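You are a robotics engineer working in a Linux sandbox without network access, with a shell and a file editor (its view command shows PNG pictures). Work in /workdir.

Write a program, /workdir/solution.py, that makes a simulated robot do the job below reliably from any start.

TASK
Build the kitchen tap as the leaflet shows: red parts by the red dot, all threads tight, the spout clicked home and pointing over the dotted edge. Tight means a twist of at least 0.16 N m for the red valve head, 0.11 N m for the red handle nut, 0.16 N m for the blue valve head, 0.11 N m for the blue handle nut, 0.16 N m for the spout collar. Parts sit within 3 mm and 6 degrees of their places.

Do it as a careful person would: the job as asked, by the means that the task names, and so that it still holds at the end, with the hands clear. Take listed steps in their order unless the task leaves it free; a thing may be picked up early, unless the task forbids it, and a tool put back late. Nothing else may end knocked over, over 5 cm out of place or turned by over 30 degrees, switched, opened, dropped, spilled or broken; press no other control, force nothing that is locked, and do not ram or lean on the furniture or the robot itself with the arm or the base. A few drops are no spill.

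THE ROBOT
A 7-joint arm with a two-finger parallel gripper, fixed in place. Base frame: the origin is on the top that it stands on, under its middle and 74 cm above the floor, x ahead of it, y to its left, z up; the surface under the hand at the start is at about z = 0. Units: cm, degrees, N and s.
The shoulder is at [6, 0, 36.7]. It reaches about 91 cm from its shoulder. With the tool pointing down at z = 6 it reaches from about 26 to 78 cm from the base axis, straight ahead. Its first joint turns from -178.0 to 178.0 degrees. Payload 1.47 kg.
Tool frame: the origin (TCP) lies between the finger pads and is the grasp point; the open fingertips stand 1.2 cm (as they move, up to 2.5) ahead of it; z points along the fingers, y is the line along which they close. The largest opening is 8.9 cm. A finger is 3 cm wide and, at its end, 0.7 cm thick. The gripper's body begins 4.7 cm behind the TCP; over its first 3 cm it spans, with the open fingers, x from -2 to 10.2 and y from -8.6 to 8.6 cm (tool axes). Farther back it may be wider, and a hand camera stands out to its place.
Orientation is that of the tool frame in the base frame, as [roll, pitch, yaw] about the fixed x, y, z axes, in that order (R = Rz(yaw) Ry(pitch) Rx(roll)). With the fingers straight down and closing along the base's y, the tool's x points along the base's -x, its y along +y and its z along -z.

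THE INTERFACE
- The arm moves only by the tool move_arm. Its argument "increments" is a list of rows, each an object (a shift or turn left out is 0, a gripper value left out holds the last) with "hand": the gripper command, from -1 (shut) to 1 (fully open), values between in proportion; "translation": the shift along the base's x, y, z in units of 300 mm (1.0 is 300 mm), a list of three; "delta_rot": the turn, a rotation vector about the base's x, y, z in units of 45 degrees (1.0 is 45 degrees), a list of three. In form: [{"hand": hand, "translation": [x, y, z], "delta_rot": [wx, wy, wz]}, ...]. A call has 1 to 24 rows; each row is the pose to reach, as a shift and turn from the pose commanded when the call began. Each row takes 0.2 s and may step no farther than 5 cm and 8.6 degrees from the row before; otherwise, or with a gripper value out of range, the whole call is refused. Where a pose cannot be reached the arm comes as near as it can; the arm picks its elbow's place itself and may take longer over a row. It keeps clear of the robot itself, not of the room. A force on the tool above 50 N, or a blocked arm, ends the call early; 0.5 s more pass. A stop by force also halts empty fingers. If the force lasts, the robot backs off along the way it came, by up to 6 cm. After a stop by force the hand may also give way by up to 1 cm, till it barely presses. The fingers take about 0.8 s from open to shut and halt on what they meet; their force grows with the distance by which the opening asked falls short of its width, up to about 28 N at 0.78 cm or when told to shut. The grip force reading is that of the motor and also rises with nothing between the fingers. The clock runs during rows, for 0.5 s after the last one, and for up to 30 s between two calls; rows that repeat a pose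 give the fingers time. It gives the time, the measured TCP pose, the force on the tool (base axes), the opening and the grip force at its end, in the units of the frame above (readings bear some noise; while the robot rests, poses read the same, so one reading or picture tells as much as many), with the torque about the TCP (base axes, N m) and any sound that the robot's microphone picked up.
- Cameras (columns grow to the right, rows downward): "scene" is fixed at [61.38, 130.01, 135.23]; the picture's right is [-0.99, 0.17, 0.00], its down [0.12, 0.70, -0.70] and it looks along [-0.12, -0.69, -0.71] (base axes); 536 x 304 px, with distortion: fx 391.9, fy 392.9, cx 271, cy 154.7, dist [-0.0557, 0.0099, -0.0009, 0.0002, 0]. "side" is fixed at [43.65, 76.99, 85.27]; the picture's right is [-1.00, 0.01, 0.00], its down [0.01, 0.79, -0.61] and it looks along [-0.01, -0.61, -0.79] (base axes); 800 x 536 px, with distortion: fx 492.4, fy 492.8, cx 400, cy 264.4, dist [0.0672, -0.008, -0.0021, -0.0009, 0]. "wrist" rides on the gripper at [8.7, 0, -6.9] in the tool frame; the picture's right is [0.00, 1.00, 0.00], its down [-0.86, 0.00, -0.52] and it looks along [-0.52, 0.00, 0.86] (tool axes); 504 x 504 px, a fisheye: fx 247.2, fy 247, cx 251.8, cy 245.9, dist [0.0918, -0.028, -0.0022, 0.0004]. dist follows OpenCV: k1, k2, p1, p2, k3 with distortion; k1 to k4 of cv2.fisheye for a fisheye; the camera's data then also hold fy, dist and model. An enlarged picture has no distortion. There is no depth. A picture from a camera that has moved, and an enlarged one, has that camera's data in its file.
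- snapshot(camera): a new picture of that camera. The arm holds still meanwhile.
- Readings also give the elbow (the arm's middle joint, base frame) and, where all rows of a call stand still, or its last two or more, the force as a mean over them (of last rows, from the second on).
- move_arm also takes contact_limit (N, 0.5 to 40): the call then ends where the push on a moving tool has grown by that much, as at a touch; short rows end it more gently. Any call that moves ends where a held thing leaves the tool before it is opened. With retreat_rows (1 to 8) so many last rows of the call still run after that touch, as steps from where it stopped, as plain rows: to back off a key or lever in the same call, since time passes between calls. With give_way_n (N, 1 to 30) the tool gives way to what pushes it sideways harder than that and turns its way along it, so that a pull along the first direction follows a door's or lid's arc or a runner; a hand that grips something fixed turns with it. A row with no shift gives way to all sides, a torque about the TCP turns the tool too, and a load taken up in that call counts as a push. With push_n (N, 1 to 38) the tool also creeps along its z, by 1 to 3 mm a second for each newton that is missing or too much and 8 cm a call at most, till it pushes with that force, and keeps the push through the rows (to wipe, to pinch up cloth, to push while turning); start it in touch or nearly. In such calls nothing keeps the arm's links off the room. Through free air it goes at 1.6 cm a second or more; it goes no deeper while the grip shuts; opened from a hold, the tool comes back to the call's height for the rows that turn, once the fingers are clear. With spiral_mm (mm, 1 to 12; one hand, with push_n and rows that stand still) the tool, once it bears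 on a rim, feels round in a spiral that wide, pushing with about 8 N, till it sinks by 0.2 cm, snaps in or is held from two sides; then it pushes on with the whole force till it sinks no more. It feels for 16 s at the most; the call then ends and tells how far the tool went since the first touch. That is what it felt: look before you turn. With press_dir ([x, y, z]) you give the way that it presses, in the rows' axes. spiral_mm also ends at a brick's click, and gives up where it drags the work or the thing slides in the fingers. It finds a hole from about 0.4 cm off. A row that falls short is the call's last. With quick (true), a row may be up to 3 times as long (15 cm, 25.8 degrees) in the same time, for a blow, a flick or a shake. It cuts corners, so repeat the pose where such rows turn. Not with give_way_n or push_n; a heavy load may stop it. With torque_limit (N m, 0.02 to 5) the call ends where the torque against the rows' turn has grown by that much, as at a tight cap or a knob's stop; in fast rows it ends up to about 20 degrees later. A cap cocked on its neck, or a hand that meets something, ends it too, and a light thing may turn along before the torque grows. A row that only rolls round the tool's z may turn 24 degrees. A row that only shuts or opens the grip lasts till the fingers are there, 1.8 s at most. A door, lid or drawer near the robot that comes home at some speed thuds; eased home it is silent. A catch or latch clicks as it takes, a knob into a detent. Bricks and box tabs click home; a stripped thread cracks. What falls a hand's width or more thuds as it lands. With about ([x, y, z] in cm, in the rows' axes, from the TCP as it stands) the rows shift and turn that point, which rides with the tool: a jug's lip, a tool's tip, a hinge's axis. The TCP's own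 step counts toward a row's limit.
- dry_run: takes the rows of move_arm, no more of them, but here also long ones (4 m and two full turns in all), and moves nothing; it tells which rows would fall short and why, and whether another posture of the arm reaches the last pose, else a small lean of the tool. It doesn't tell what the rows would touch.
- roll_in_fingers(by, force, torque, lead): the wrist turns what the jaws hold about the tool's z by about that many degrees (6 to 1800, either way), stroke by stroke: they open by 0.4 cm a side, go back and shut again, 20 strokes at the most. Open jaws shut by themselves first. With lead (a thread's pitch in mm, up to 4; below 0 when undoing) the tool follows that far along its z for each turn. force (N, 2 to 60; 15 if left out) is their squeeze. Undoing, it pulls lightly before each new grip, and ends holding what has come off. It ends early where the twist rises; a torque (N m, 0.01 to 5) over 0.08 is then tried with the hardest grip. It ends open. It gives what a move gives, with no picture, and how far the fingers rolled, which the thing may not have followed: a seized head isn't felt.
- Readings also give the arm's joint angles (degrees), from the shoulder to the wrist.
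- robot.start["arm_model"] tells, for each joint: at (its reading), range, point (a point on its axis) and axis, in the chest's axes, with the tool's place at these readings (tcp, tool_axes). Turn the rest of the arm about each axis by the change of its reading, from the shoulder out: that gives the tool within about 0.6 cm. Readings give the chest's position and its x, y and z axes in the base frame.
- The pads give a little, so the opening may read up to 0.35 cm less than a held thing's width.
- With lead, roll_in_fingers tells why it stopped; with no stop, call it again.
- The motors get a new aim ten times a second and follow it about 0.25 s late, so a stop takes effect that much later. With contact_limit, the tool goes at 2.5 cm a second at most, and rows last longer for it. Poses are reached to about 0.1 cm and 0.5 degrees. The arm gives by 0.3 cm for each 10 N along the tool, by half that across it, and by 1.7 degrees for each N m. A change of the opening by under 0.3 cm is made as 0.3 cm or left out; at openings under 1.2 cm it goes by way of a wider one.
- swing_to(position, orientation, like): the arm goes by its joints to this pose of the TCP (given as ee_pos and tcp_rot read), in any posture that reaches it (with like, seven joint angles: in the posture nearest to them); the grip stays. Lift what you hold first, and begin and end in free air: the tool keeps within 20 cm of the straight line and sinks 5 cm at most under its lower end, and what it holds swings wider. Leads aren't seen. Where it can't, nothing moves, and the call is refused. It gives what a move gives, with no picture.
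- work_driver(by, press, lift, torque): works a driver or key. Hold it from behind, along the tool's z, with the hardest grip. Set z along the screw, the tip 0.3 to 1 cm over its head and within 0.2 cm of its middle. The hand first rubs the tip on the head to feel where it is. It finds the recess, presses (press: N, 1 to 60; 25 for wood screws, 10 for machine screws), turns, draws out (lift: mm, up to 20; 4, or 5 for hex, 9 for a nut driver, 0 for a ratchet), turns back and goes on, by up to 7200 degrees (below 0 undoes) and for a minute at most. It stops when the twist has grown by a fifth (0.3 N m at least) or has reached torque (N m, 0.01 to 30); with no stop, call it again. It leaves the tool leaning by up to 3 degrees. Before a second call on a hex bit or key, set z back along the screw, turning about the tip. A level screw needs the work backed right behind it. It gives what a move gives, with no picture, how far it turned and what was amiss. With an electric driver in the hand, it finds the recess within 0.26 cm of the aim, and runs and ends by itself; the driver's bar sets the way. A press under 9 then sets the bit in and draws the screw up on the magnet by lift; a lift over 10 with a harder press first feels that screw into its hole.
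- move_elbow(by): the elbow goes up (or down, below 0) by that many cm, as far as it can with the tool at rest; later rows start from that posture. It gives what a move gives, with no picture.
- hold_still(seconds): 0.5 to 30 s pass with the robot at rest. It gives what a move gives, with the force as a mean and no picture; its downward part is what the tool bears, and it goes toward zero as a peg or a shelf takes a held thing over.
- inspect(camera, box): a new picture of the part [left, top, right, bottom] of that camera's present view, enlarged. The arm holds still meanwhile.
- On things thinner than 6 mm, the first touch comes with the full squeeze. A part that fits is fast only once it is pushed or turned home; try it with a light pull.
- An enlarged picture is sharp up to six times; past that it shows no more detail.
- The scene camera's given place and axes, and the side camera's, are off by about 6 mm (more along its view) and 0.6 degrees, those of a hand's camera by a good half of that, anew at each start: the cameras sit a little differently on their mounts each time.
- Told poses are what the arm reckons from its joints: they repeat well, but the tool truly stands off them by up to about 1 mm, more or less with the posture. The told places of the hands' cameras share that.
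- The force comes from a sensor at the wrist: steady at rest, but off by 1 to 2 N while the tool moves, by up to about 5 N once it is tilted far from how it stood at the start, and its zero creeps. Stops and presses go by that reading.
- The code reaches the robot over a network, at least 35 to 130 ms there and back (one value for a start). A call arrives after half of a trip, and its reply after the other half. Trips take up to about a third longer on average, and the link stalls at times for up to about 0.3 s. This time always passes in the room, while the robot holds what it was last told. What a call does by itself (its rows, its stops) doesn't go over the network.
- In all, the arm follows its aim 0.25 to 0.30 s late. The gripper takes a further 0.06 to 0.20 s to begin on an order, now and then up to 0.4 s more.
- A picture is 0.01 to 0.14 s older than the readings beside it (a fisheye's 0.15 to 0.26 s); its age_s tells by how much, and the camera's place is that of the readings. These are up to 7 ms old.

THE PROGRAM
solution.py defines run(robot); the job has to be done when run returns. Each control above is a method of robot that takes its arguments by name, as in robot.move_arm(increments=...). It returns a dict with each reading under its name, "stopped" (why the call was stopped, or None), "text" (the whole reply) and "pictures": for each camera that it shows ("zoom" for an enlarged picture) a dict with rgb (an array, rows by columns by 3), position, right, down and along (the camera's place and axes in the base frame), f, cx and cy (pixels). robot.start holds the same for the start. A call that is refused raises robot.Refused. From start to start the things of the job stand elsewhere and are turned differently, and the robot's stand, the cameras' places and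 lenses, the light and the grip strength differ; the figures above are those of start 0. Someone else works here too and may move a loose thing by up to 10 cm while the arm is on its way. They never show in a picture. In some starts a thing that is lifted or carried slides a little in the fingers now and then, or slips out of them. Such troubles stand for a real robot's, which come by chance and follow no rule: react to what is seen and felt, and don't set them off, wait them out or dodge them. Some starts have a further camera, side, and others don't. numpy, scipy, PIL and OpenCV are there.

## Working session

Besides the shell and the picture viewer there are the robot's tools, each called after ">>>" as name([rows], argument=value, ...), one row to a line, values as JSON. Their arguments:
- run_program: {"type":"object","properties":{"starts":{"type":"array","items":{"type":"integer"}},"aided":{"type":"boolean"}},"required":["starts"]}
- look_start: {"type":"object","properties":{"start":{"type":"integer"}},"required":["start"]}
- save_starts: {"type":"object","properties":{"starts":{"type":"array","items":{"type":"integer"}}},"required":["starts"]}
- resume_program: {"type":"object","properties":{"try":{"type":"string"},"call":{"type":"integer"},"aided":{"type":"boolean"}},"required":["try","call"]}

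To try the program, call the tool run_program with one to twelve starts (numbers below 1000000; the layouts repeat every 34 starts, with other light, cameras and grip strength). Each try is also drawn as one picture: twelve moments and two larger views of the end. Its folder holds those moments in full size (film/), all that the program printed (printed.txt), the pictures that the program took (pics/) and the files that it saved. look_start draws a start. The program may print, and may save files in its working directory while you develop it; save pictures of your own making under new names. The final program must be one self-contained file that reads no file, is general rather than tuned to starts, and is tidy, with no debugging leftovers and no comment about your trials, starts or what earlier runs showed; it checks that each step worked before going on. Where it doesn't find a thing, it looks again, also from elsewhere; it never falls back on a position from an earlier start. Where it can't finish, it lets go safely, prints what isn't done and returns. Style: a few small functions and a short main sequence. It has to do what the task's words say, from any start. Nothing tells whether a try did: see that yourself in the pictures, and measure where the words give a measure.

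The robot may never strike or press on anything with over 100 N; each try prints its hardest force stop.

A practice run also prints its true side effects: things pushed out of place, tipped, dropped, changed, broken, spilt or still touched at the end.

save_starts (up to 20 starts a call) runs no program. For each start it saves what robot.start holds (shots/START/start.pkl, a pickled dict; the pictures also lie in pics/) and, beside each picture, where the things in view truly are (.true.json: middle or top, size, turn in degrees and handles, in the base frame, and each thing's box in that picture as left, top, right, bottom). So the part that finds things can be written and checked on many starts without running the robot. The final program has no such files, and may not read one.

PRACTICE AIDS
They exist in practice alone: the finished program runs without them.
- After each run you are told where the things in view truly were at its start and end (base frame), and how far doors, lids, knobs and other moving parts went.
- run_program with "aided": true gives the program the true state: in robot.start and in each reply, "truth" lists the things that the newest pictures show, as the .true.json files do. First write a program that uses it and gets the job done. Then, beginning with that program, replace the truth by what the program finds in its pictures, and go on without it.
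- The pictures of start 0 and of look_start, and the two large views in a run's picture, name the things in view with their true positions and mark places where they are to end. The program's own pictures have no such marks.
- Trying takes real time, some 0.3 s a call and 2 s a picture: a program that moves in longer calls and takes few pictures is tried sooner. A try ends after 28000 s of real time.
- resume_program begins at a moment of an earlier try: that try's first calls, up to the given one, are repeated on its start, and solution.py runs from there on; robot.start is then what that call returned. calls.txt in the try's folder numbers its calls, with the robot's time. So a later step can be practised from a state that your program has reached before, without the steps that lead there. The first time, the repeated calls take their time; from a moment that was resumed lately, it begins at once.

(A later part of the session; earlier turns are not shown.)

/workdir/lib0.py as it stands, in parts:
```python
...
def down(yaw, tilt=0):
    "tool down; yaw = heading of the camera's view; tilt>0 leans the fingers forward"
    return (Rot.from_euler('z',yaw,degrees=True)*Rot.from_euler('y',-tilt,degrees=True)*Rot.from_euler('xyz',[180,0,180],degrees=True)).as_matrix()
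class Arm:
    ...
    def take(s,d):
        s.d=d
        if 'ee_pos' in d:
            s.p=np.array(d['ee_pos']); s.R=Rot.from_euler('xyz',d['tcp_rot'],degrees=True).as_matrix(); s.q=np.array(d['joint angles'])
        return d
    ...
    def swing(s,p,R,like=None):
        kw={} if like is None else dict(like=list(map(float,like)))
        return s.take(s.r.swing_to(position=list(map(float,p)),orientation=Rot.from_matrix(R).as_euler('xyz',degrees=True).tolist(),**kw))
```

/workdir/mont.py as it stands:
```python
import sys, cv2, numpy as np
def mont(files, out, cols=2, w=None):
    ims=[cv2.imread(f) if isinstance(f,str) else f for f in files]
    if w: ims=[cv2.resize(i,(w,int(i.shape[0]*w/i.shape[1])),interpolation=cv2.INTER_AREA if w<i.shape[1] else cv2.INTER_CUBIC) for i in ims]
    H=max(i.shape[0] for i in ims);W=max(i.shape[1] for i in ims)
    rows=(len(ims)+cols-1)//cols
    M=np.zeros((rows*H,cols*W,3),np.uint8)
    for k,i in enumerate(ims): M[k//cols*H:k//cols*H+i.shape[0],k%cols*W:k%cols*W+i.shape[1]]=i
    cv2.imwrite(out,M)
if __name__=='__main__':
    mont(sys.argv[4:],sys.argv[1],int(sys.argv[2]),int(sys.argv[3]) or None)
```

View /tmp/m.png

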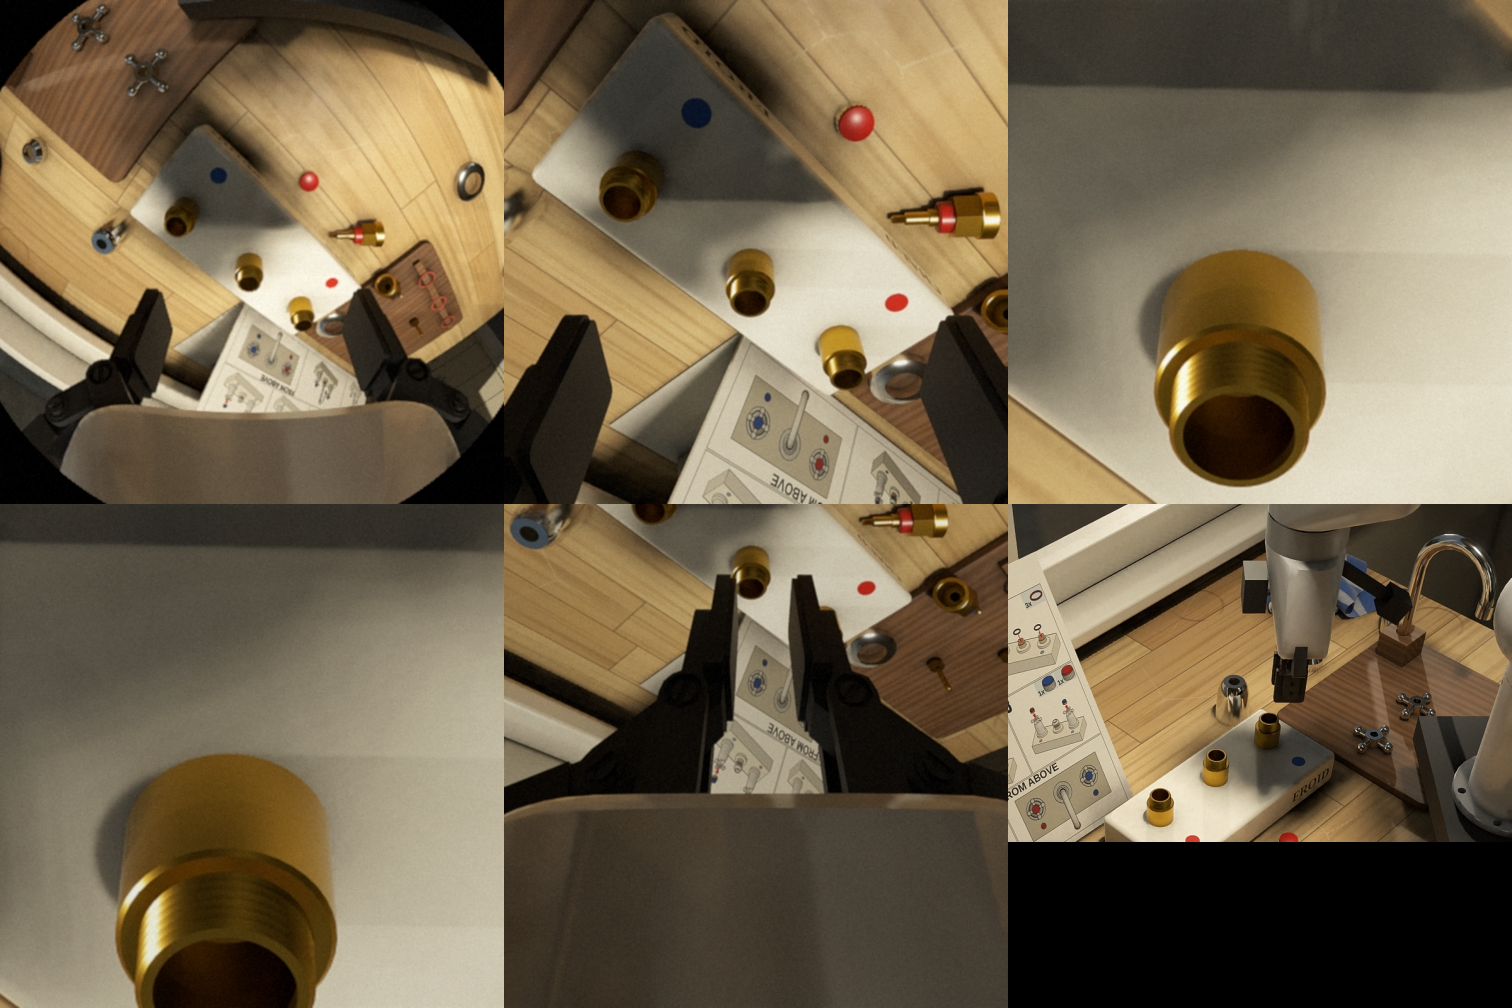

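```bash
cd /workdir && cat >> lib0.py <<'E'
    def arc(s,p,yaw,tilt=0):
        "move round the first joint's axis; yaw is the heading of the camera's view"
        B=np.array([6.,0])
        wrap=lambda a:(a+180)%360-180
        def pol(p): d=np.array(p[:2])-B; return np.hypot(*d),np.degrees(np.arctan2(d[1],d[0]))
        r0,a0=pol(s.p); r1,a1=pol(p)
        y0=np.degrees(np.arctan2(s.R[1,1],s.R[0,1]))-90
        t0=np.degrees(np.arcsin(np.clip(s.R[:2,2]@[np.cos(np.radians(y0)),np.sin(np.radians(y0))],-1,1)))
        rel0=wrap(y0-a0-180)
        if abs(rel0)>120 and np.sign(rel0)==np.sign(s.q[6]): rel0-=360*np.sign(rel0)
        rel1=wrap(yaw-a1-180)
        A=np.array([r0,a0,s.p[2],rel0,t0]); Z=np.array([r1,a1,p[2],rel1,tilt])
        D=Z-A
        n=int(max(2,np.ceil(np.linalg.norm([D[0],D[2],np.radians(D[1])*max(r0,r1)])/4.3),np.ceil(np.hypot(D[1]+D[3],D[4])/8)))
        P=[]
        for k in range(1,n+1):
            r,a,z,rel,t=A+D*k/n
            P.append((np.array([6+r*np.cos(np.radians(a)),r*np.sin(np.radians(a)),z]),down(a+rel+180,t)))
        P+=[P[-1]]*2
        p0,R0=s.p,s.R
        for i in range(0,len(P),20):
            rows=[dict(hand=s.hand,translation=((q-p0)/30).tolist(),delta_rot=(Rot.from_matrix(R@R0.T).as_rotvec(degrees=True)/45).tolist()) for q,R in P[i:i+20]]
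            s.take(s.r.move_arm(increments=rows)); p0,R0=P[i:i+20][-1]
            if s.d['stopped']: print('stopped',s.d['stopped']); break
        if np.linalg.norm(s.p-p)>0.3: print('short',p,s.p,s.q)
    def zoom(s,p,rad):
        c=s.p+s.R@[8.7,0,-6.9]; A=s.R@np.array([[0,1,0],[-.8567,0,-.5158],[-.5158,0,.8567]]).T
        v=A.T@(np.array(p)-c); d=np.linalg.norm(v); th=np.arccos(v[2]/d); td=th*(1+.0918*th**2-.028*th**4)
        u=np.array([251.8,245.9])+247*td*v[:2]/np.linalg.norm(v[:2]); h=max(30,247*rad/d)
        return s.r.inspect(camera='wrist',box=[int(x) for x in np.clip([u[0]-h,u[1]-h,u[0]+h,u[1]+h],0,504)])['pictures']['zoom']
E
cat > solution.py <<'E'
import sys,os,time,pickle
sys.path.insert(0,'/workdir')
from lib0 import *
def run(robot):
    a=Arm(robot); log=open('log.txt','w'); out=[]
    def shot(name,p,rad):
        robot.hold_still(seconds=0.7); a.take(robot.hold_still(seconds=0.5))
        z=a.zoom(p,rad); z['name']=name; z['p']=a.p; z['R']=a.R; z['q']=a.q; out.append(z); print(name,a.p,a.q,file=log,flush=True)
    things=[('sock',[33.2,-15.5,6],4,(180,110,60,250)),('sock2',[38.8,-10,6],4,(180,90,270)),('sock3',[44.4,-4.4,6],4,(60,110,300)),('redhead',[35,4.5,1.3],4.5,(180,90,290)),('rednut',[28.6,-2.1,.8],2,(180,90,270)),('rosette',[26.9,21.2,.6],3.8,(215,125,305)),
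     ('gasket',[47.2,23.1,2.2],2.5,(210,120,300)),('plunger',[51.9,20.2,3.1],2.5,(60,120,330)),('bluehead',[43.6,12.4,2.3],4.5,(200,110,320)),('shroud',[34,-25.3,2.8],4,(140,50,230)),('collar',[24.5,-32.5,1],3.5,(120,30,200)),('handle',[16.8,-18.5,2],3.8,(120,160,200))]
    for name,p,rad,yaws in things:
        for y in yaws:
            a.arc([p[0],p[1],max(p[2]+9,14)],y); shot(name,p,rad)
    a.arc([20,-25,36],130)
    for P,y in (([20,-25,36],130),([30,-30,36],200),([20,-45,36],150),([0,-45,36],60),([-5,-30,36],-40),([40,-15,38],135),([35,0,38],60),([30,20,38],-45),([50,30,38],230)):
        a.arc(P,y); robot.hold_still(seconds=1); z=robot.snapshot(camera='wrist')['pictures']['wrist']; z['name']='wide';out.append(z)
        if len(out)<200 and P[1]<-20: shot('spout',[8,-36,12],14)
    pickle.dump(out,open('views.pkl','wb'))
E
```

```text
(no output)
```

>>> run_program(starts=[0])

```text
start 0: the program ran to its end; ended at 322 s after 208 calls; force stops 0; side effects: none; picture: runs/005_start0/film.png
truly, at the start (base frame, cm): chrome rosette middle [41.8, 43.0, 0.6], turned 83.0 degrees; fibre gasket middle [52.5, 28.4, 2.2], turned -135.0 degrees; chrome rosette middle [26.9, 21.2, 0.6], turned 96.0 degrees; fibre gasket middle [47.2, 23.1, 2.2], turned -135.0 degrees; chrome rosette middle [50.9, 4.5, 1.8], turned 82.0 degrees; fibre gasket middle [41.9, 17.8, 2.2], turned -135.0 degrees; valve plunger middle [53.5, 12.5, 3.1], turned -144.0 degrees; chrome shroud middle [34.0, -25.3, 2.8], turned -157.0 degrees; cross handle middle [16.8, -18.5, 2.0], turned -135.0 degrees; valve plunger middle [51.9, 20.2, 3.1], turned -166.0 degrees; chrome shroud middle [10.2, -43.6, 3.3], turned 42.0 degrees; cross handle middle [10.5, -24.9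, 2.0], turned -135.0 degrees; red valve head middle [35.0, 4.5, 1.3], turned -82.0 degrees; red handle nut middle [28.6, -2.1, 0.8], turned -2.0 degrees; blue valve head middle [43.6, 12.4, 2.3], turned 52.0 degrees; blue handle nut middle [6.4, -18.0, 2.0], turned -135.0 degrees
truly, at the end (base frame, cm): chrome rosette middle [41.8, 43.0, 0.6], turned 83.0 degrees; fibre gasket middle [52.5, 28.4, 2.2], turned -135.0 degrees; chrome rosette middle [26.9, 21.2, 0.6], turned 96.0 degrees; fibre gasket middle [47.2, 23.1, 2.2], turned -135.0 degrees; chrome rosette middle [50.9, 4.5, 1.8], turned 82.0 degrees; fibre gasket middle [41.9, 17.8, 2.2], turned -135.0 degrees; valve plunger middle [53.5, 12.5, 3.1], turned -144.0 degrees; chrome shroud middle [34.0, -25.3, 2.8], turned -157.0 degrees; cross handle middle [16.8, -18.5, 2.0], turned -135.0 degrees; valve plunger middle [51.9, 20.2, 3.1], turned -166.0 degrees; chrome shroud middle [10.2, -43.6, 3.3], turned 42.0 degrees; cross handle middle [10.5, -24.9, 2.0], turned -135.0 degrees; red valve head middle [35.0, 4.5, 1.3], turned -82.0 degrees; red handle nut middle [28.6, -2.1, 0.8], turned -2.0 degrees; blue valve head middle [43.6, 12.4, 2.3], turned 52.0 degrees; blue handle nut middle [6.4, -18.0, 2.0], turned -135.0 degrees
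```

```bash
cd /workdir; cat runs/005_start0/log.txt | cut -c1-110 | head -50
```

```text
sock [ 33.18 -15.53  15.03] [-16.4  -8.6 -14.2 160.7  -4.6  27.6 -26.4]
sock [ 33.21 -15.48  15.02] [-23.7  -8.4  -6.3 160.7  -2.2  27.5  41.9]
sock [ 33.17 -15.49  15.  ] [-28.7  -8.4  -1.2 160.9   0.3  27.4  89.8]
sock [ 33.22 -15.5   14.91] [ -8.3  -8.6 -22.8 160.5  -7.1  27.7 -94.4]
sock2 [ 38.78 -10.04  15.06] [ -7.2  -3.2  -9.9 154.9  -1.9  28.2 -15.6]
sock2 [38.8  -9.96 14.98] [-11.   -3.   -6.  155.1  -0.5  27.6  73.3]
sock2 [38.79 -9.99 15.03] [  -3.8   -3.2  -13.4  155.    -1.7   27.9 -105.5]
sock3 [44.44 -4.4  14.98] [  2.8   4.3  -9.1 146.    1.1  29.9 112.8]
sock3 [44.42 -4.38 14.97] [ 1.000e-01  4.200e+00 -6.500e+00  1.461e+02  6.000e-01  2.970e+01
  6.330e+01]
sock3 [44.42 -4.42 15.08] [  -9.8    4.     3.2  146.1   -0.6   30.  -126.4]
redhead [34.93  4.47 13.94] [ -4.6  -9.8  14.8 164.7   5.8  25.    4.7]
redhead [35.    4.5  14.06] [-15.4 -10.9  27.  164.6  11.8  25.4  90.3]
redhead [35.04  4.5  13.97] [  10.6   -9.4   -2.   164.4   -0.6   25.1 -100.7]
rednut [28.57 -2.08 13.94] [-13.3 -25.2  12.  177.4  10.9  27.6 -12.3]
rednut [28.66 -2.11 14.05] [-26.6 -26.9  30.5 176.2  27.3  30.3  67. ]
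rednut [28.56 -2.08 13.96] [  0.4 -24.8  -8.5 177.2  -7.4  27.8 -90.6]
rosette [26.85 21.18 14.05] [ 17.8 -10.2  30.4 163.6  12.   25.8   2. ]
rosette [26.91 21.16 13.96] [  3.  -12.   47.  163.3  19.9  26.3  86.4]
rosette [26.93 21.23 14.01] [ 29.   -9.3  18.  164.    6.9  24.7 -84.3]
gasket [47.21 23.09 14.02] [ 23.3  18.5   5.9 127.7  -3.   34.2   1. ]
gasket [47.17 23.16 14.01] [ 38.2  18.6  -8.7 127.7   4.5  34.3  86.5]
gasket [47.23 23.01 13.97] [  6.8  19.8  22.1 127.7 -12.7  34.5 -81.9]
plunger [51.89 20.25 14.04] [ 43.1  23.8 -19.6 121.2  13.3  36.8 134.3]
plunger [51.87 20.2  13.99] [ 32.6  22.7  -8.9 121.4   5.8  36.2  79.9]
plunger [51.86 20.2  14.02] [  -4.7   25.8   29.2  120.6  -20.2   38.5 -112.2]
bluehead [43.65 12.44 13.93] [  6.8   7.4  11.1 144.6  -2.9  27.8   0.5]
bluehead [43.65 12.33 14.05] [ 15.2   7.2   2.8 144.1  -0.3  28.8  88.1]
bluehead [43.53 12.41 13.99] [  -4.4    7.7   22.   144.3   -6.1   28.8 -117. ]
shroud [ 34.05 -25.28  14.01] [-25.    4.7 -16.6 148.1   2.9  27.6  -4.2]
shroud [ 33.98 -25.32  13.98] [-18.7   4.8 -22.9 148.2   4.4  27.3  84.7]
shroud [ 34.02 -25.27  13.93] [-30.1   4.6 -11.6 148.2   2.2  27.4 -93.5]
collar [ 24.49 -32.48  14.08] [-33.2   4.2 -26.6 148.8   4.   27.6  -3.3]
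collar [ 24.5  -32.51  13.98] [-26.8   4.8 -32.8 148.6   5.6  27.6  85.6]
collar [ 24.52 -32.47  13.98] [-37.8   4.2 -22.  148.8   3.6  27.4 -82.9]
handle [ 16.76 -18.6   14.02] [-53.2 -29.  -10.8 179.6 -10.8  29.3   6.6]
handle [ 16.84 -18.48  14.  ] [-47.5 -29.8 -19.6 179.6 -19.5  30.1 -27.7]
handle [ 16.83 -18.47  14.01] [-41.4 -30.5 -28.5 178.8 -27.5  31.8 -62.5]
spout [ 20.03 -24.96  36.  ] [-50.5 -38.7  -8.3 144.7  -5.   73.8  -5.6]
spout [ 29.94 -30.01  36.02] [-30.8 -18.8 -18.4 129.5  -6.4  68.4 -65.9]
spout [ 20.   -45.01  35.97] [-42.5  -1.  -30.  112.5  -0.5  68.2 -42.3]
spout [-2.000e-02 -4.494e+01  3.600e+01] [-55.9  -5.7 -40.3 116.3  -3.7  68.   25.5]
spout [ -5.01 -30.02  36.  ] [-91.  -32.2 -15.9 139.7  -8.7  71.7 118.3]
```

```bash
cd /workdir; cat > /tmp/a.py <<'E'
import pickle,sys,cv2
sys.path.insert(0,'/workdir')
from mont import mont
V=pickle.load(open('runs/005_start0/views.pkl','rb'))
idx=[0,5,10,11,12,13,14,16,17,19,20,22,23,25,26,28,29,31,32,34]
mont([V[i]['rgb'][...,::-1].copy() for i in idx],'/tmp/m.png',5,400)
print([(i,v['name'],v['rgb'].shape[:2]) for i,v in enumerate(V)])
E
python3 /tmp/a.py
```

```text
[(0, 'sock', (504, 504)), (1, 'sock', (504, 504)), (2, 'sock', (504, 504)), (3, 'sock', (504, 504)), (4, 'sock2', (504, 504)), (5, 'sock2', (504, 504)), (6, 'sock2', (504, 504)), (7, 'sock3', (504, 504)), (8, 'sock3', (504, 504)), (9, 'sock3', (504, 504)), (10, 'redhead', (504, 504)), (11, 'redhead', (504, 504)), (12, 'redhead', (504, 504)), (13, 'rednut', (504, 504)), (14, 'rednut', (504, 504)), (15, 'rednut', (504, 504)), (16, 'rosette', (504, 504)), (17, 'rosette', (504, 504)), (18, 'rosette', (504, 504)), (19, 'gasket', (504, 504)), (20, 'gasket', (504, 504)), (21, 'gasket', (504, 504)), (22, 'plunger', (504, 504)), (23, 'plunger', (504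, 504)), (24, 'plunger', (504, 504)), (25, 'bluehead', (504, 504)), (26, 'bluehead', (504, 504)), (27, 'bluehead', (504, 504)), (28, 'shroud', (504, 504)), (29, 'shroud', (504, 504)), (30, 'shroud', (504, 504)), (31, 'collar', (504, 504)), (32, 'collar', (504, 504)), (33, 'collar', (504, 504)), (34, 'handle', (504, 504)), (35, 'handle', (504, 504)), (36, 'handle', (504, 504)), (37, 'wide', (504, 504)), (38, 'spout', (504, 504)), (39, 'wide', (504, 504)), (40, 'spout', (504, 504)), (41, 'wide', (504, 504)), (42, 'spout', (504, 504)), (43, 'wide', (504, 504)), (44, 'spout', (504, 504)), (45, 'wide', (504, 504)), (46, 'spout', (504, 504)), (47, 'wide', (504, 504)), (48, 'wide', (504, 504)), (49, 'wide', (504, 504)), (50, 'wide', (504, 504))]
```

View /tmp/m.png

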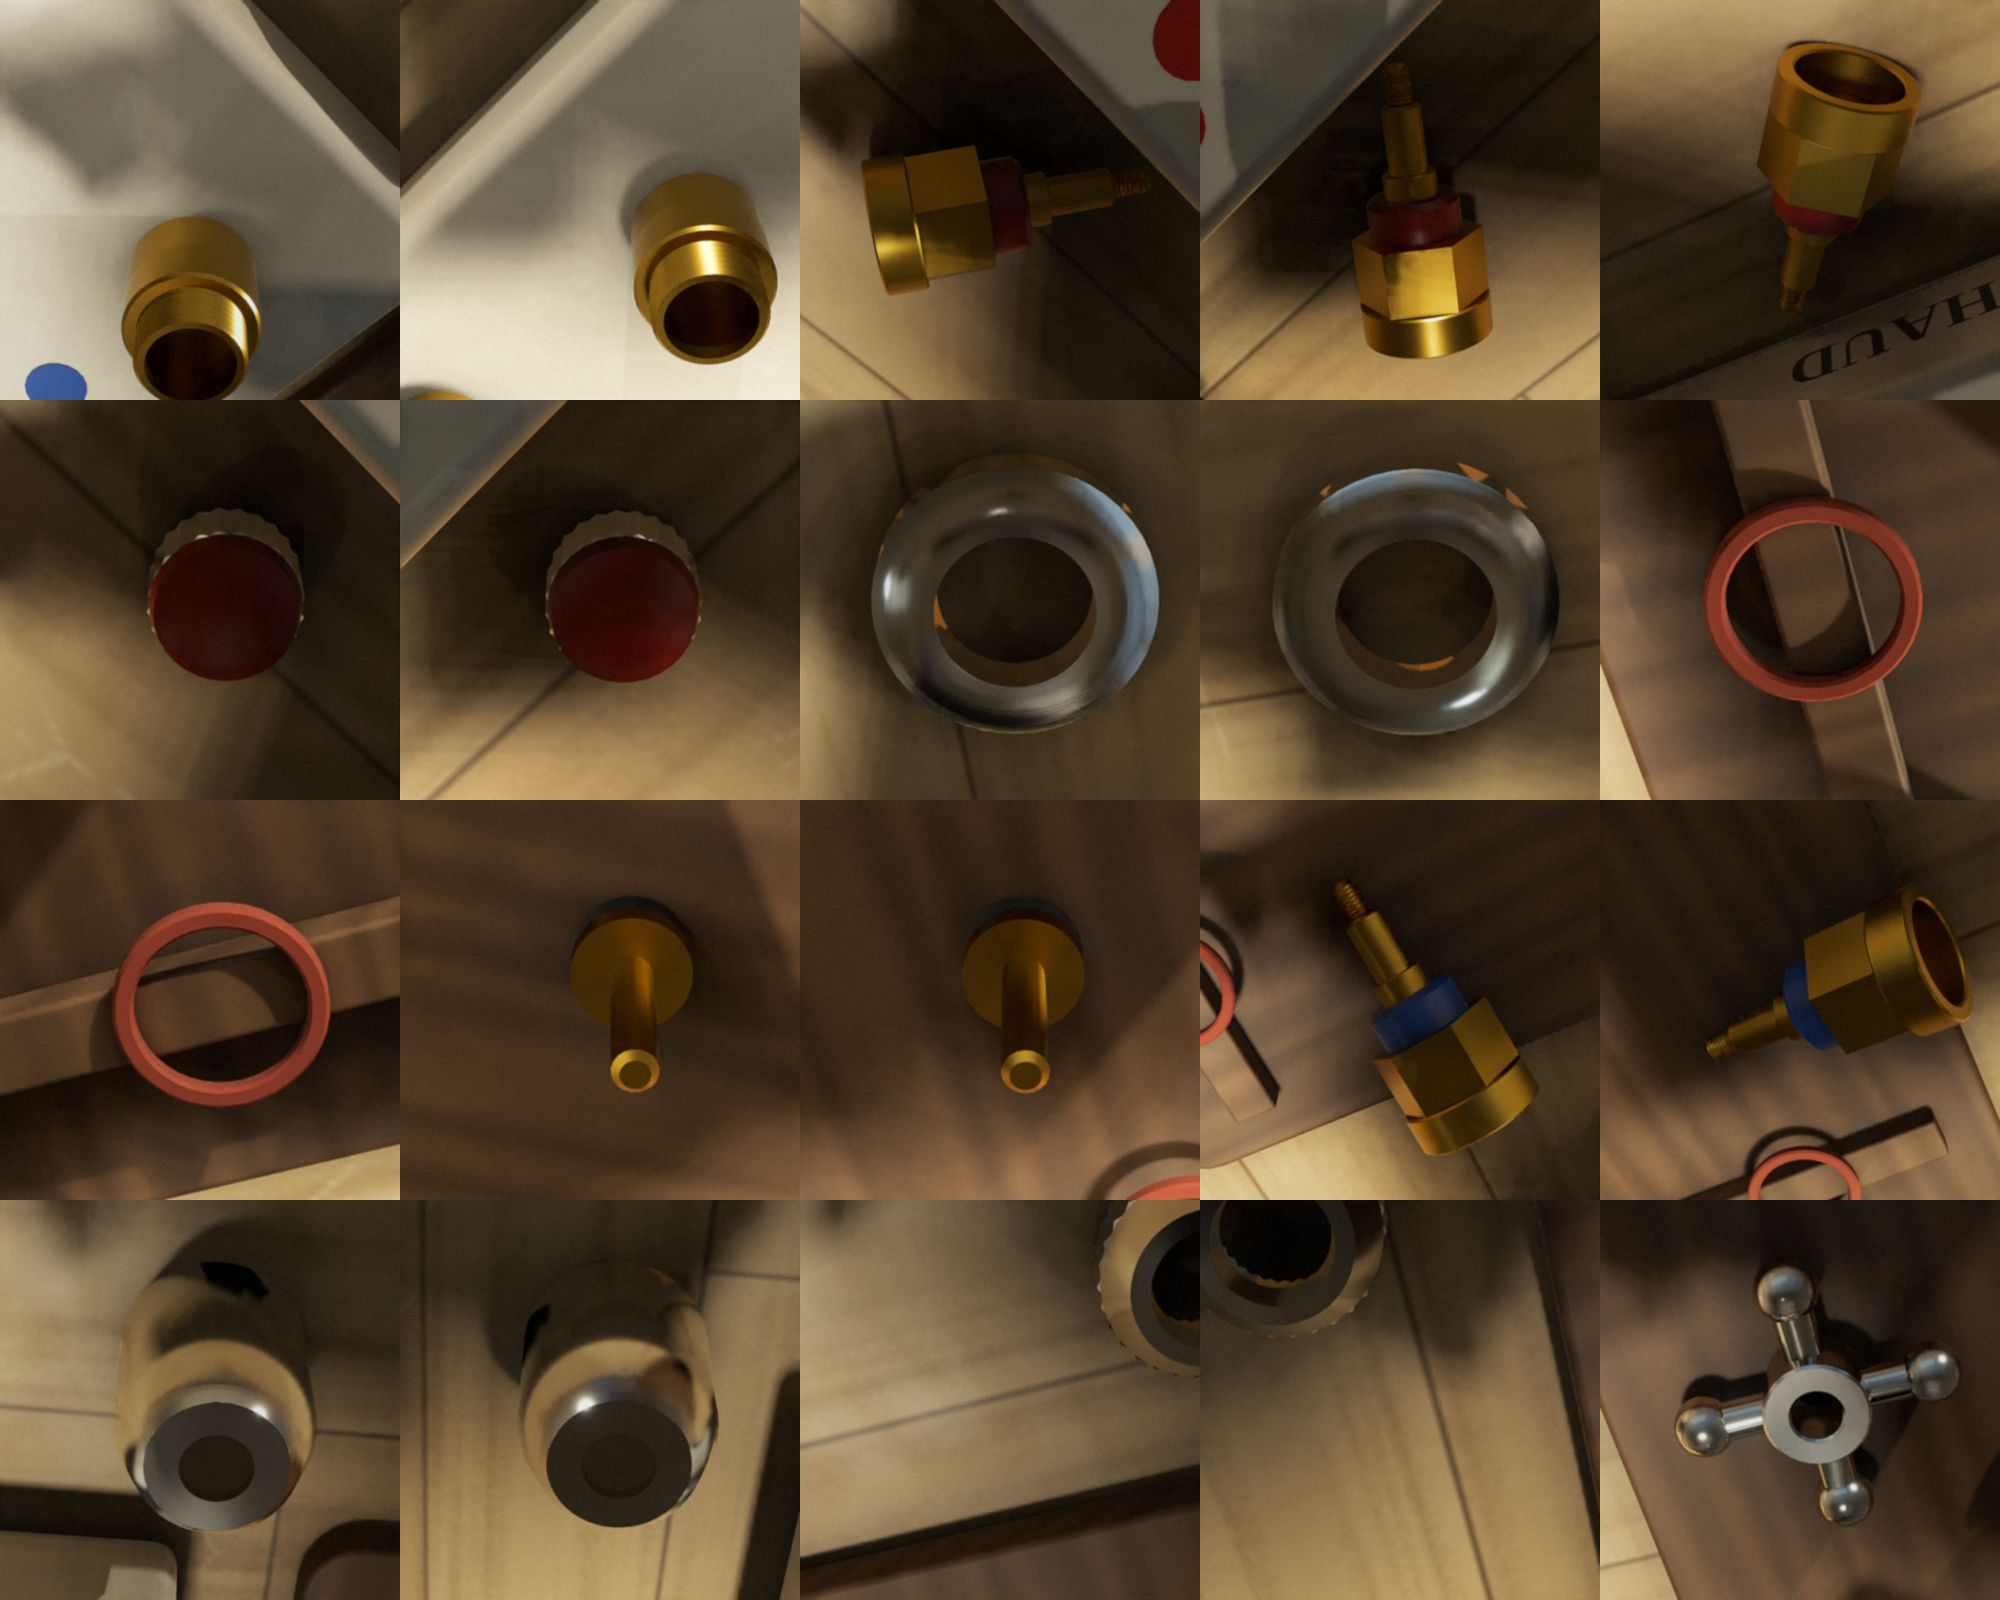

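```bash
cd /workdir; cat > /tmp/a.py <<'E'
import pickle,sys,cv2
sys.path.insert(0,'/workdir')
from mont import mont
V=pickle.load(open('runs/005_start0/views.pkl','rb'))
idx=[38,40,42,44,46,37,39,45,47,48,49,50]
mont([V[i]['rgb'][...,::-1].copy() for i in idx],'/tmp/m.png',4)
E
python3 /tmp/a.py
```

```text
(no output)
```

View /tmp/m.png

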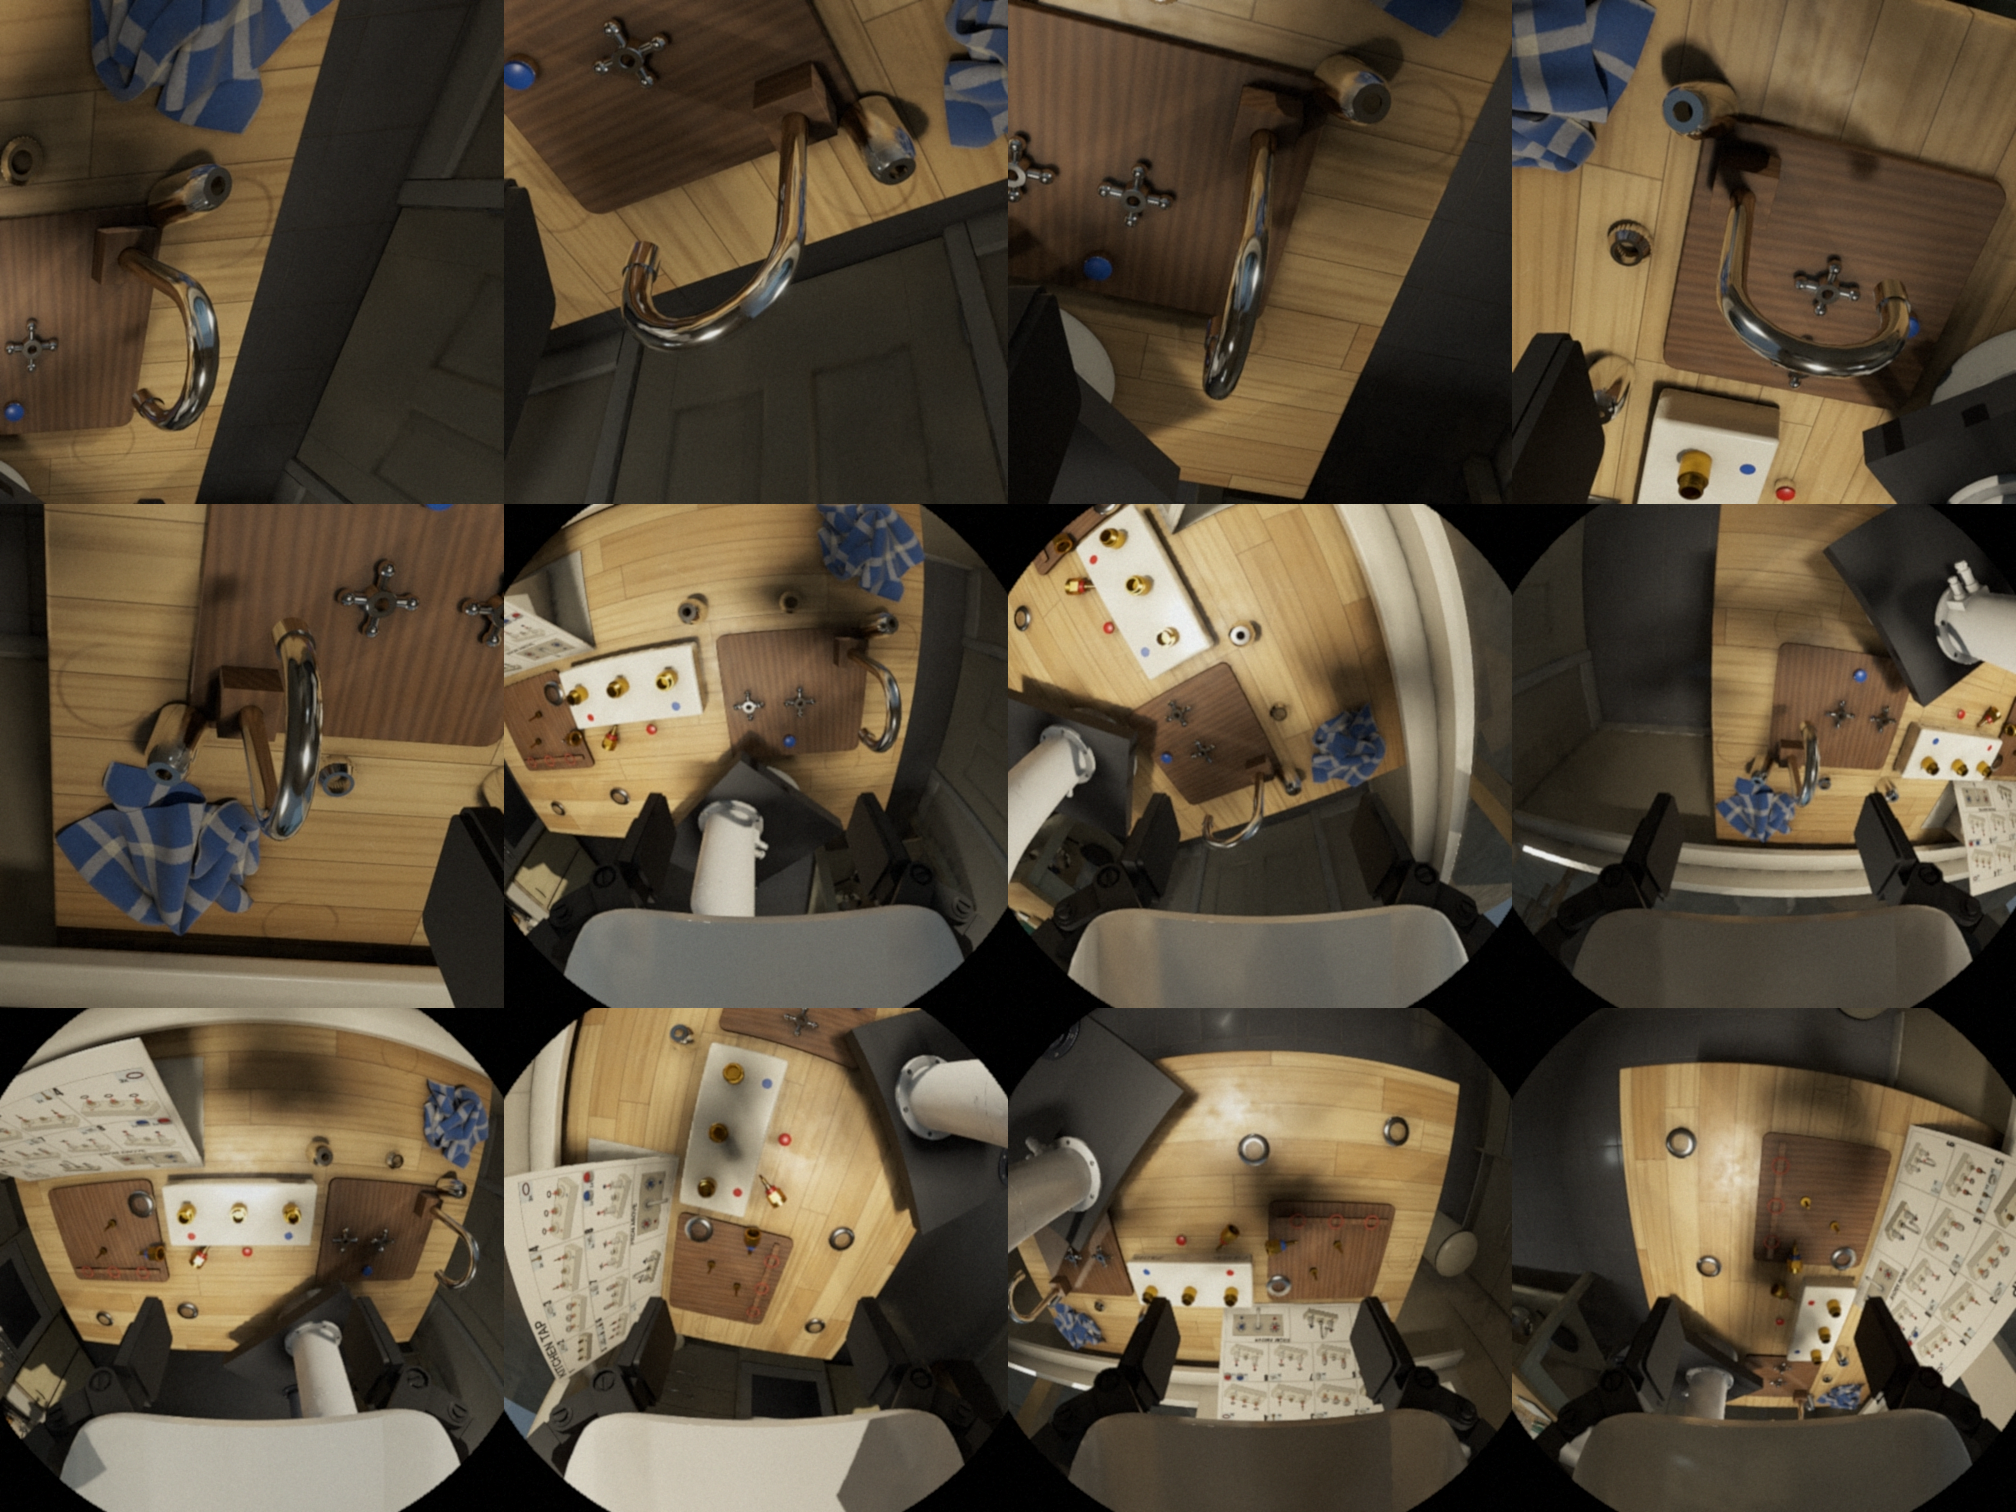

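```bash
cd /workdir; cat > meas.py <<'E'
import pickle,sys,cv2,numpy as np
from scipy.optimize import least_squares
from scipy.spatial.transform import Rotation as Rot
from scipy.ndimage import map_coordinates
from mont import mont
def cam(v,cal):
    A=np.array([v['right'],v['down'],v['along']]).T
    return v['position']+A@cal[:3], A@Rot.from_rotvec(cal[3:6]).as_matrix()
def proj(v,cal,P):
    c,A=cam(v,cal); q=(P-c)@A
    return q[...,:2]/q[...,2:]*v['f']+[v['cx'],v['cy']]
def ray(v,cal,uv):
    c,A=cam(v,cal); d=A@np.array([(uv[0]-v['cx'])/v['f'],(uv[1]-v['cy'])/v['f'],1]); return c,d/np.linalg.norm(d)
def tri(obs,cal):
    M=np.zeros((3,3));b=np.zeros(3)
    for v,uv in obs:
        c,d=ray(v,cal,uv);Q=np.eye(3)-np.outer(d,d);M+=Q;b+=Q@c
    return np.linalg.solve(M,b)
def onplane(v,cal,uv,z):
    c,d=ray(v,cal,uv); return c+d*(z-c[2])/d[2]
def logim(v,s=1.2):
    if ('L',s) not in v: v['L',s]=cv2.GaussianBlur(np.log(v['rgb'].astype(np.float32)+12),(0,0),s)
    return v['L',s]
def samp(L,uv): 
    sh=uv.shape[:-1]; u=uv.reshape(-1,2)
    return np.stack([map_coordinates(L[...,k],[u[:,1],u[:,0]],order=1,mode='nearest') for k in range(3)],-1).reshape(*sh,3)
def circ(c,r,n=72,ax=None):
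    t=np.linspace(0,2*np.pi,n,endpoint=False)
    P=r*np.stack([np.cos(t),np.sin(t),0*t],1)
    if ax is not None: P=Rot.align_vectors([ax],[[0,0,1]])[0].apply(P)
    return np.array(c)+P
def edges(v,uv,w):
    T=np.roll(uv,-1,0)-np.roll(uv,1,0); N=np.stack([T[:,1],-T[:,0]],1); N/=np.linalg.norm(N,axis=1)[:,None]
    s=np.arange(-w,w+.01,.5); I=samp(logim(v),uv[:,None]+s[None,:,None]*N[:,None])
    g=np.linalg.norm(np.gradient(I,axis=1),axis=2); k=np.clip(g.argmax(1),1,len(s)-2); i=np.arange(len(k))
    a,b,c=g[i,k-1],g[i,k],g[i,k+1]; d=np.clip(.5*(a-c)/(a-2*b+c-1e-9),-1,1)
    ok=(uv>2).all(1)&(uv<501).all(1)&(b>0.01)
    return uv+(s[k]+d*.5)[:,None]*N,N,ok
E
cat > /tmp/a.py <<'E'
import sys; sys.path.insert(0,'/workdir')
from meas import *
np.set_printoptions(precision=3,suppress=True,linewidth=150)
V=pickle.load(open('runs/005_start0/views.pkl','rb'))
cal=np.zeros(6)
def hole(v):
    g=cv2.GaussianBlur(v['rgb'],(0,0),2).astype(float); m=((g[...,1]<28)&(g[...,0]>g[...,1]*1.25)).astype(np.uint8)
    m=cv2.morphologyEx(m,cv2.MORPH_OPEN,np.ones((15,15)))
    n,l,st,ce=cv2.connectedComponentsWithStats(m)
    k=min(range(1,n),key=lambda k:abs(st[k,4]-9000)); return ce[k]
G={'sock':[0,1,2,3],'sock2':[4,5,6],'sock3':[7,8,9]}
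C=[]
for k,idx in G.items():
    p=tri([(V[i],hole(V[i])) for i in idx],cal); print(k,p,[hole(V[i]).round() for i in idx]); C.append(p)
# circles: (views, centre, radius)
items=[(G[k],C[j],0.95) for j,k in enumerate(G)]+[([16,17,18],[26.9,21.2,1.1],1.5),([28,29,30],[34,-25.3,5.5],1.2),([34,35,36],[16.8,-18.5,2.8],.4),([13,14,15],[28.6,-2.1,1.4],1.0)]
items=items[:3]
x=np.r_[cal,np.concatenate([np.r_[c,r] for _,c,r in items])]
for w in (14,10,6,4,3,3):
    obs=[]
    for j,(idx,_,_) in enumerate(items):
        y=x[6+4*j:10+4*j]
        for i in idx: obs.append((j,i,*edges(V[i],proj(V[i],x[:6],circ(y[:3],y[3])),w)))
    def res(x,sep=False):
        r=[]
        for j,i,e,N,ok in obs:
            y=x[6+4*j:10+4*j]; r.append((((proj(V[i],x[:6],circ(y[:3],y[3]))-e)*N).sum(1))[ok])
        return r if sep else np.concatenate(r+[x[:3]/.2,x[3:6]/.004])
    x=least_squares(res,x,loss='soft_l1',f_scale=.5).x
    print(w,x[:3],np.degrees(x[3:6]),x[6:].reshape(-1,4).ravel(),np.array([np.median(abs(r)) for r in res(x,True)]))
np.save('/tmp/cal0.npy',x)
E
python3 /tmp/a.py
```

```text
sock [ 30.343 -15.152   7.838] [array([241., 460.]), array([420., 396.]), array([451., 233.]), array([ 93., 344.])]
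sock2 [36.909 -8.76   8.163] [array([183., 421.]), array([393., 400.]), array([136., 250.])]
sock3 [43.393 -2.026  8.083] [array([409., 391.]), array([289., 449.]), array([333., 176.])]
14 [-0.074  1.938  4.022] [ 2.698 -0.02  -3.809] [ 31.502 -15.328  10.608   0.576  37.576  -9.271  10.737   0.57   43.699  -3.047  10.665   0.59 ] [ 2.163  4.015 10.312  3.438  0.991  1.939  2.211  2.571  3.486  3.55 ]
10 [-0.152  0.555  6.282] [ 2.684  0.162 -2.743] [ 31.553 -15.258   8.023   0.577  37.606  -9.226   8.101   0.565  43.697  -3.055   8.011   0.615] [1.984 2.703 2.507 2.478 0.614 1.85  3.113 1.315 1.896 1.294]
6 [-0.142  0.298  5.671] [ 3.663 -0.09  -1.815] [ 31.361 -15.181   7.072   0.654  37.463  -9.074   7.128   0.642  43.619  -2.858   7.038   0.705] [0.493 1.145 2.036 1.645 0.721 1.22  2.242 0.734 1.587 1.166]
4 [-0.044  0.14   3.819] [ 3.433 -0.691 -0.226] [ 31.031 -15.051   6.674   0.779  37.243  -8.828   6.698   0.765  43.53   -2.531   6.629   0.843] [0.473 0.755 2.198 0.894 0.832 0.582 0.566 0.727 1.318 1.246]
3 [-0.007 -0.381  2.905] [ 2.843 -0.874 -0.126] [ 30.772 -14.983   5.831   0.866  37.065  -8.679   5.87    0.857  43.438  -2.297   5.781   0.947] [0.519 0.642 2.186 0.695 0.725 0.677 0.611 0.886 1.4   1.084]
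3 [-0.118 -1.137  1.592] [ 1.824 -0.556 -0.109] [ 30.424 -14.902   4.858   0.986  36.82   -8.482   4.884   0.982  43.304  -1.989   4.787   1.086] [0.267 0.408 1.667 0.395 0.538 0.433 0.512 1.277 1.237 0.93 ]
```

```bash
cd /workdir; cat > /tmp/a.py <<'E'
import sys; sys.path.insert(0,'/workdir')
from meas import *
np.set_printoptions(precision=3,suppress=True,linewidth=150)
V=pickle.load(open('runs/005_start0/views.pkl','rb'))
cal=np.zeros(6)
def blob(v):
    g=cv2.GaussianBlur(v['rgb'],(0,0),1).astype(float); m=((g[...,1]<30)).astype(np.uint8)
    m=cv2.morphologyEx(m,cv2.MORPH_OPEN,np.ones((9,9)))
    n,l,st,ce=cv2.connectedComponentsWithStats(m)
    k=min(range(1,n),key=lambda k:abs(st[k,4]-11000)); return ce[k],st[k]
G={'sock':[0,1,3],'sock2':[4,5,6],'sock3':[7,8,9]}
C=[]
for k,idx in G.items():
    p=tri([(V[i],blob(V[i])[0]) for i in idx],cal); print(k,p,[blob(V[i])[1] for i in idx]); C.append(p)
ims=[]
for j,(k,idx) in enumerate(G.items()):
    for i in idx:
        im=V[i]['rgb'][...,::-1].copy()
        for u in proj(V[i],cal,circ(C[j],.92,24)): cv2.circle(im,tuple(np.round(u).astype(int)),1,(0,255,0),-1)
        ims.append(im)
mont(ims,'/tmp/m.png',5,300)
E
python3 /tmp/a.py
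```

```text
sock [ 30.584 -15.13    8.119] [array([ 183,  415,  117,   89, 8513], dtype=int32), array([ 358,  349,  123,   96, 9347], dtype=int32), array([   26,   290,   135,   109, 11220], dtype=int32)]
sock2 [36.919 -8.753  8.175] [array([ 125,  375,  117,   94, 8748], dtype=int32), array([ 333,  355,  119,   94, 8858], dtype=int32), array([  77,  188,  132,  108, 8155], dtype=int32)]
sock3 [43.393 -2.049  8.116] [array([  343,   338,   131,   106, 10480], dtype=int32), array([ 231,  403,  118,   94, 8675], dtype=int32), array([ 305,  133,   50,   91, 2798], dtype=int32)]
```

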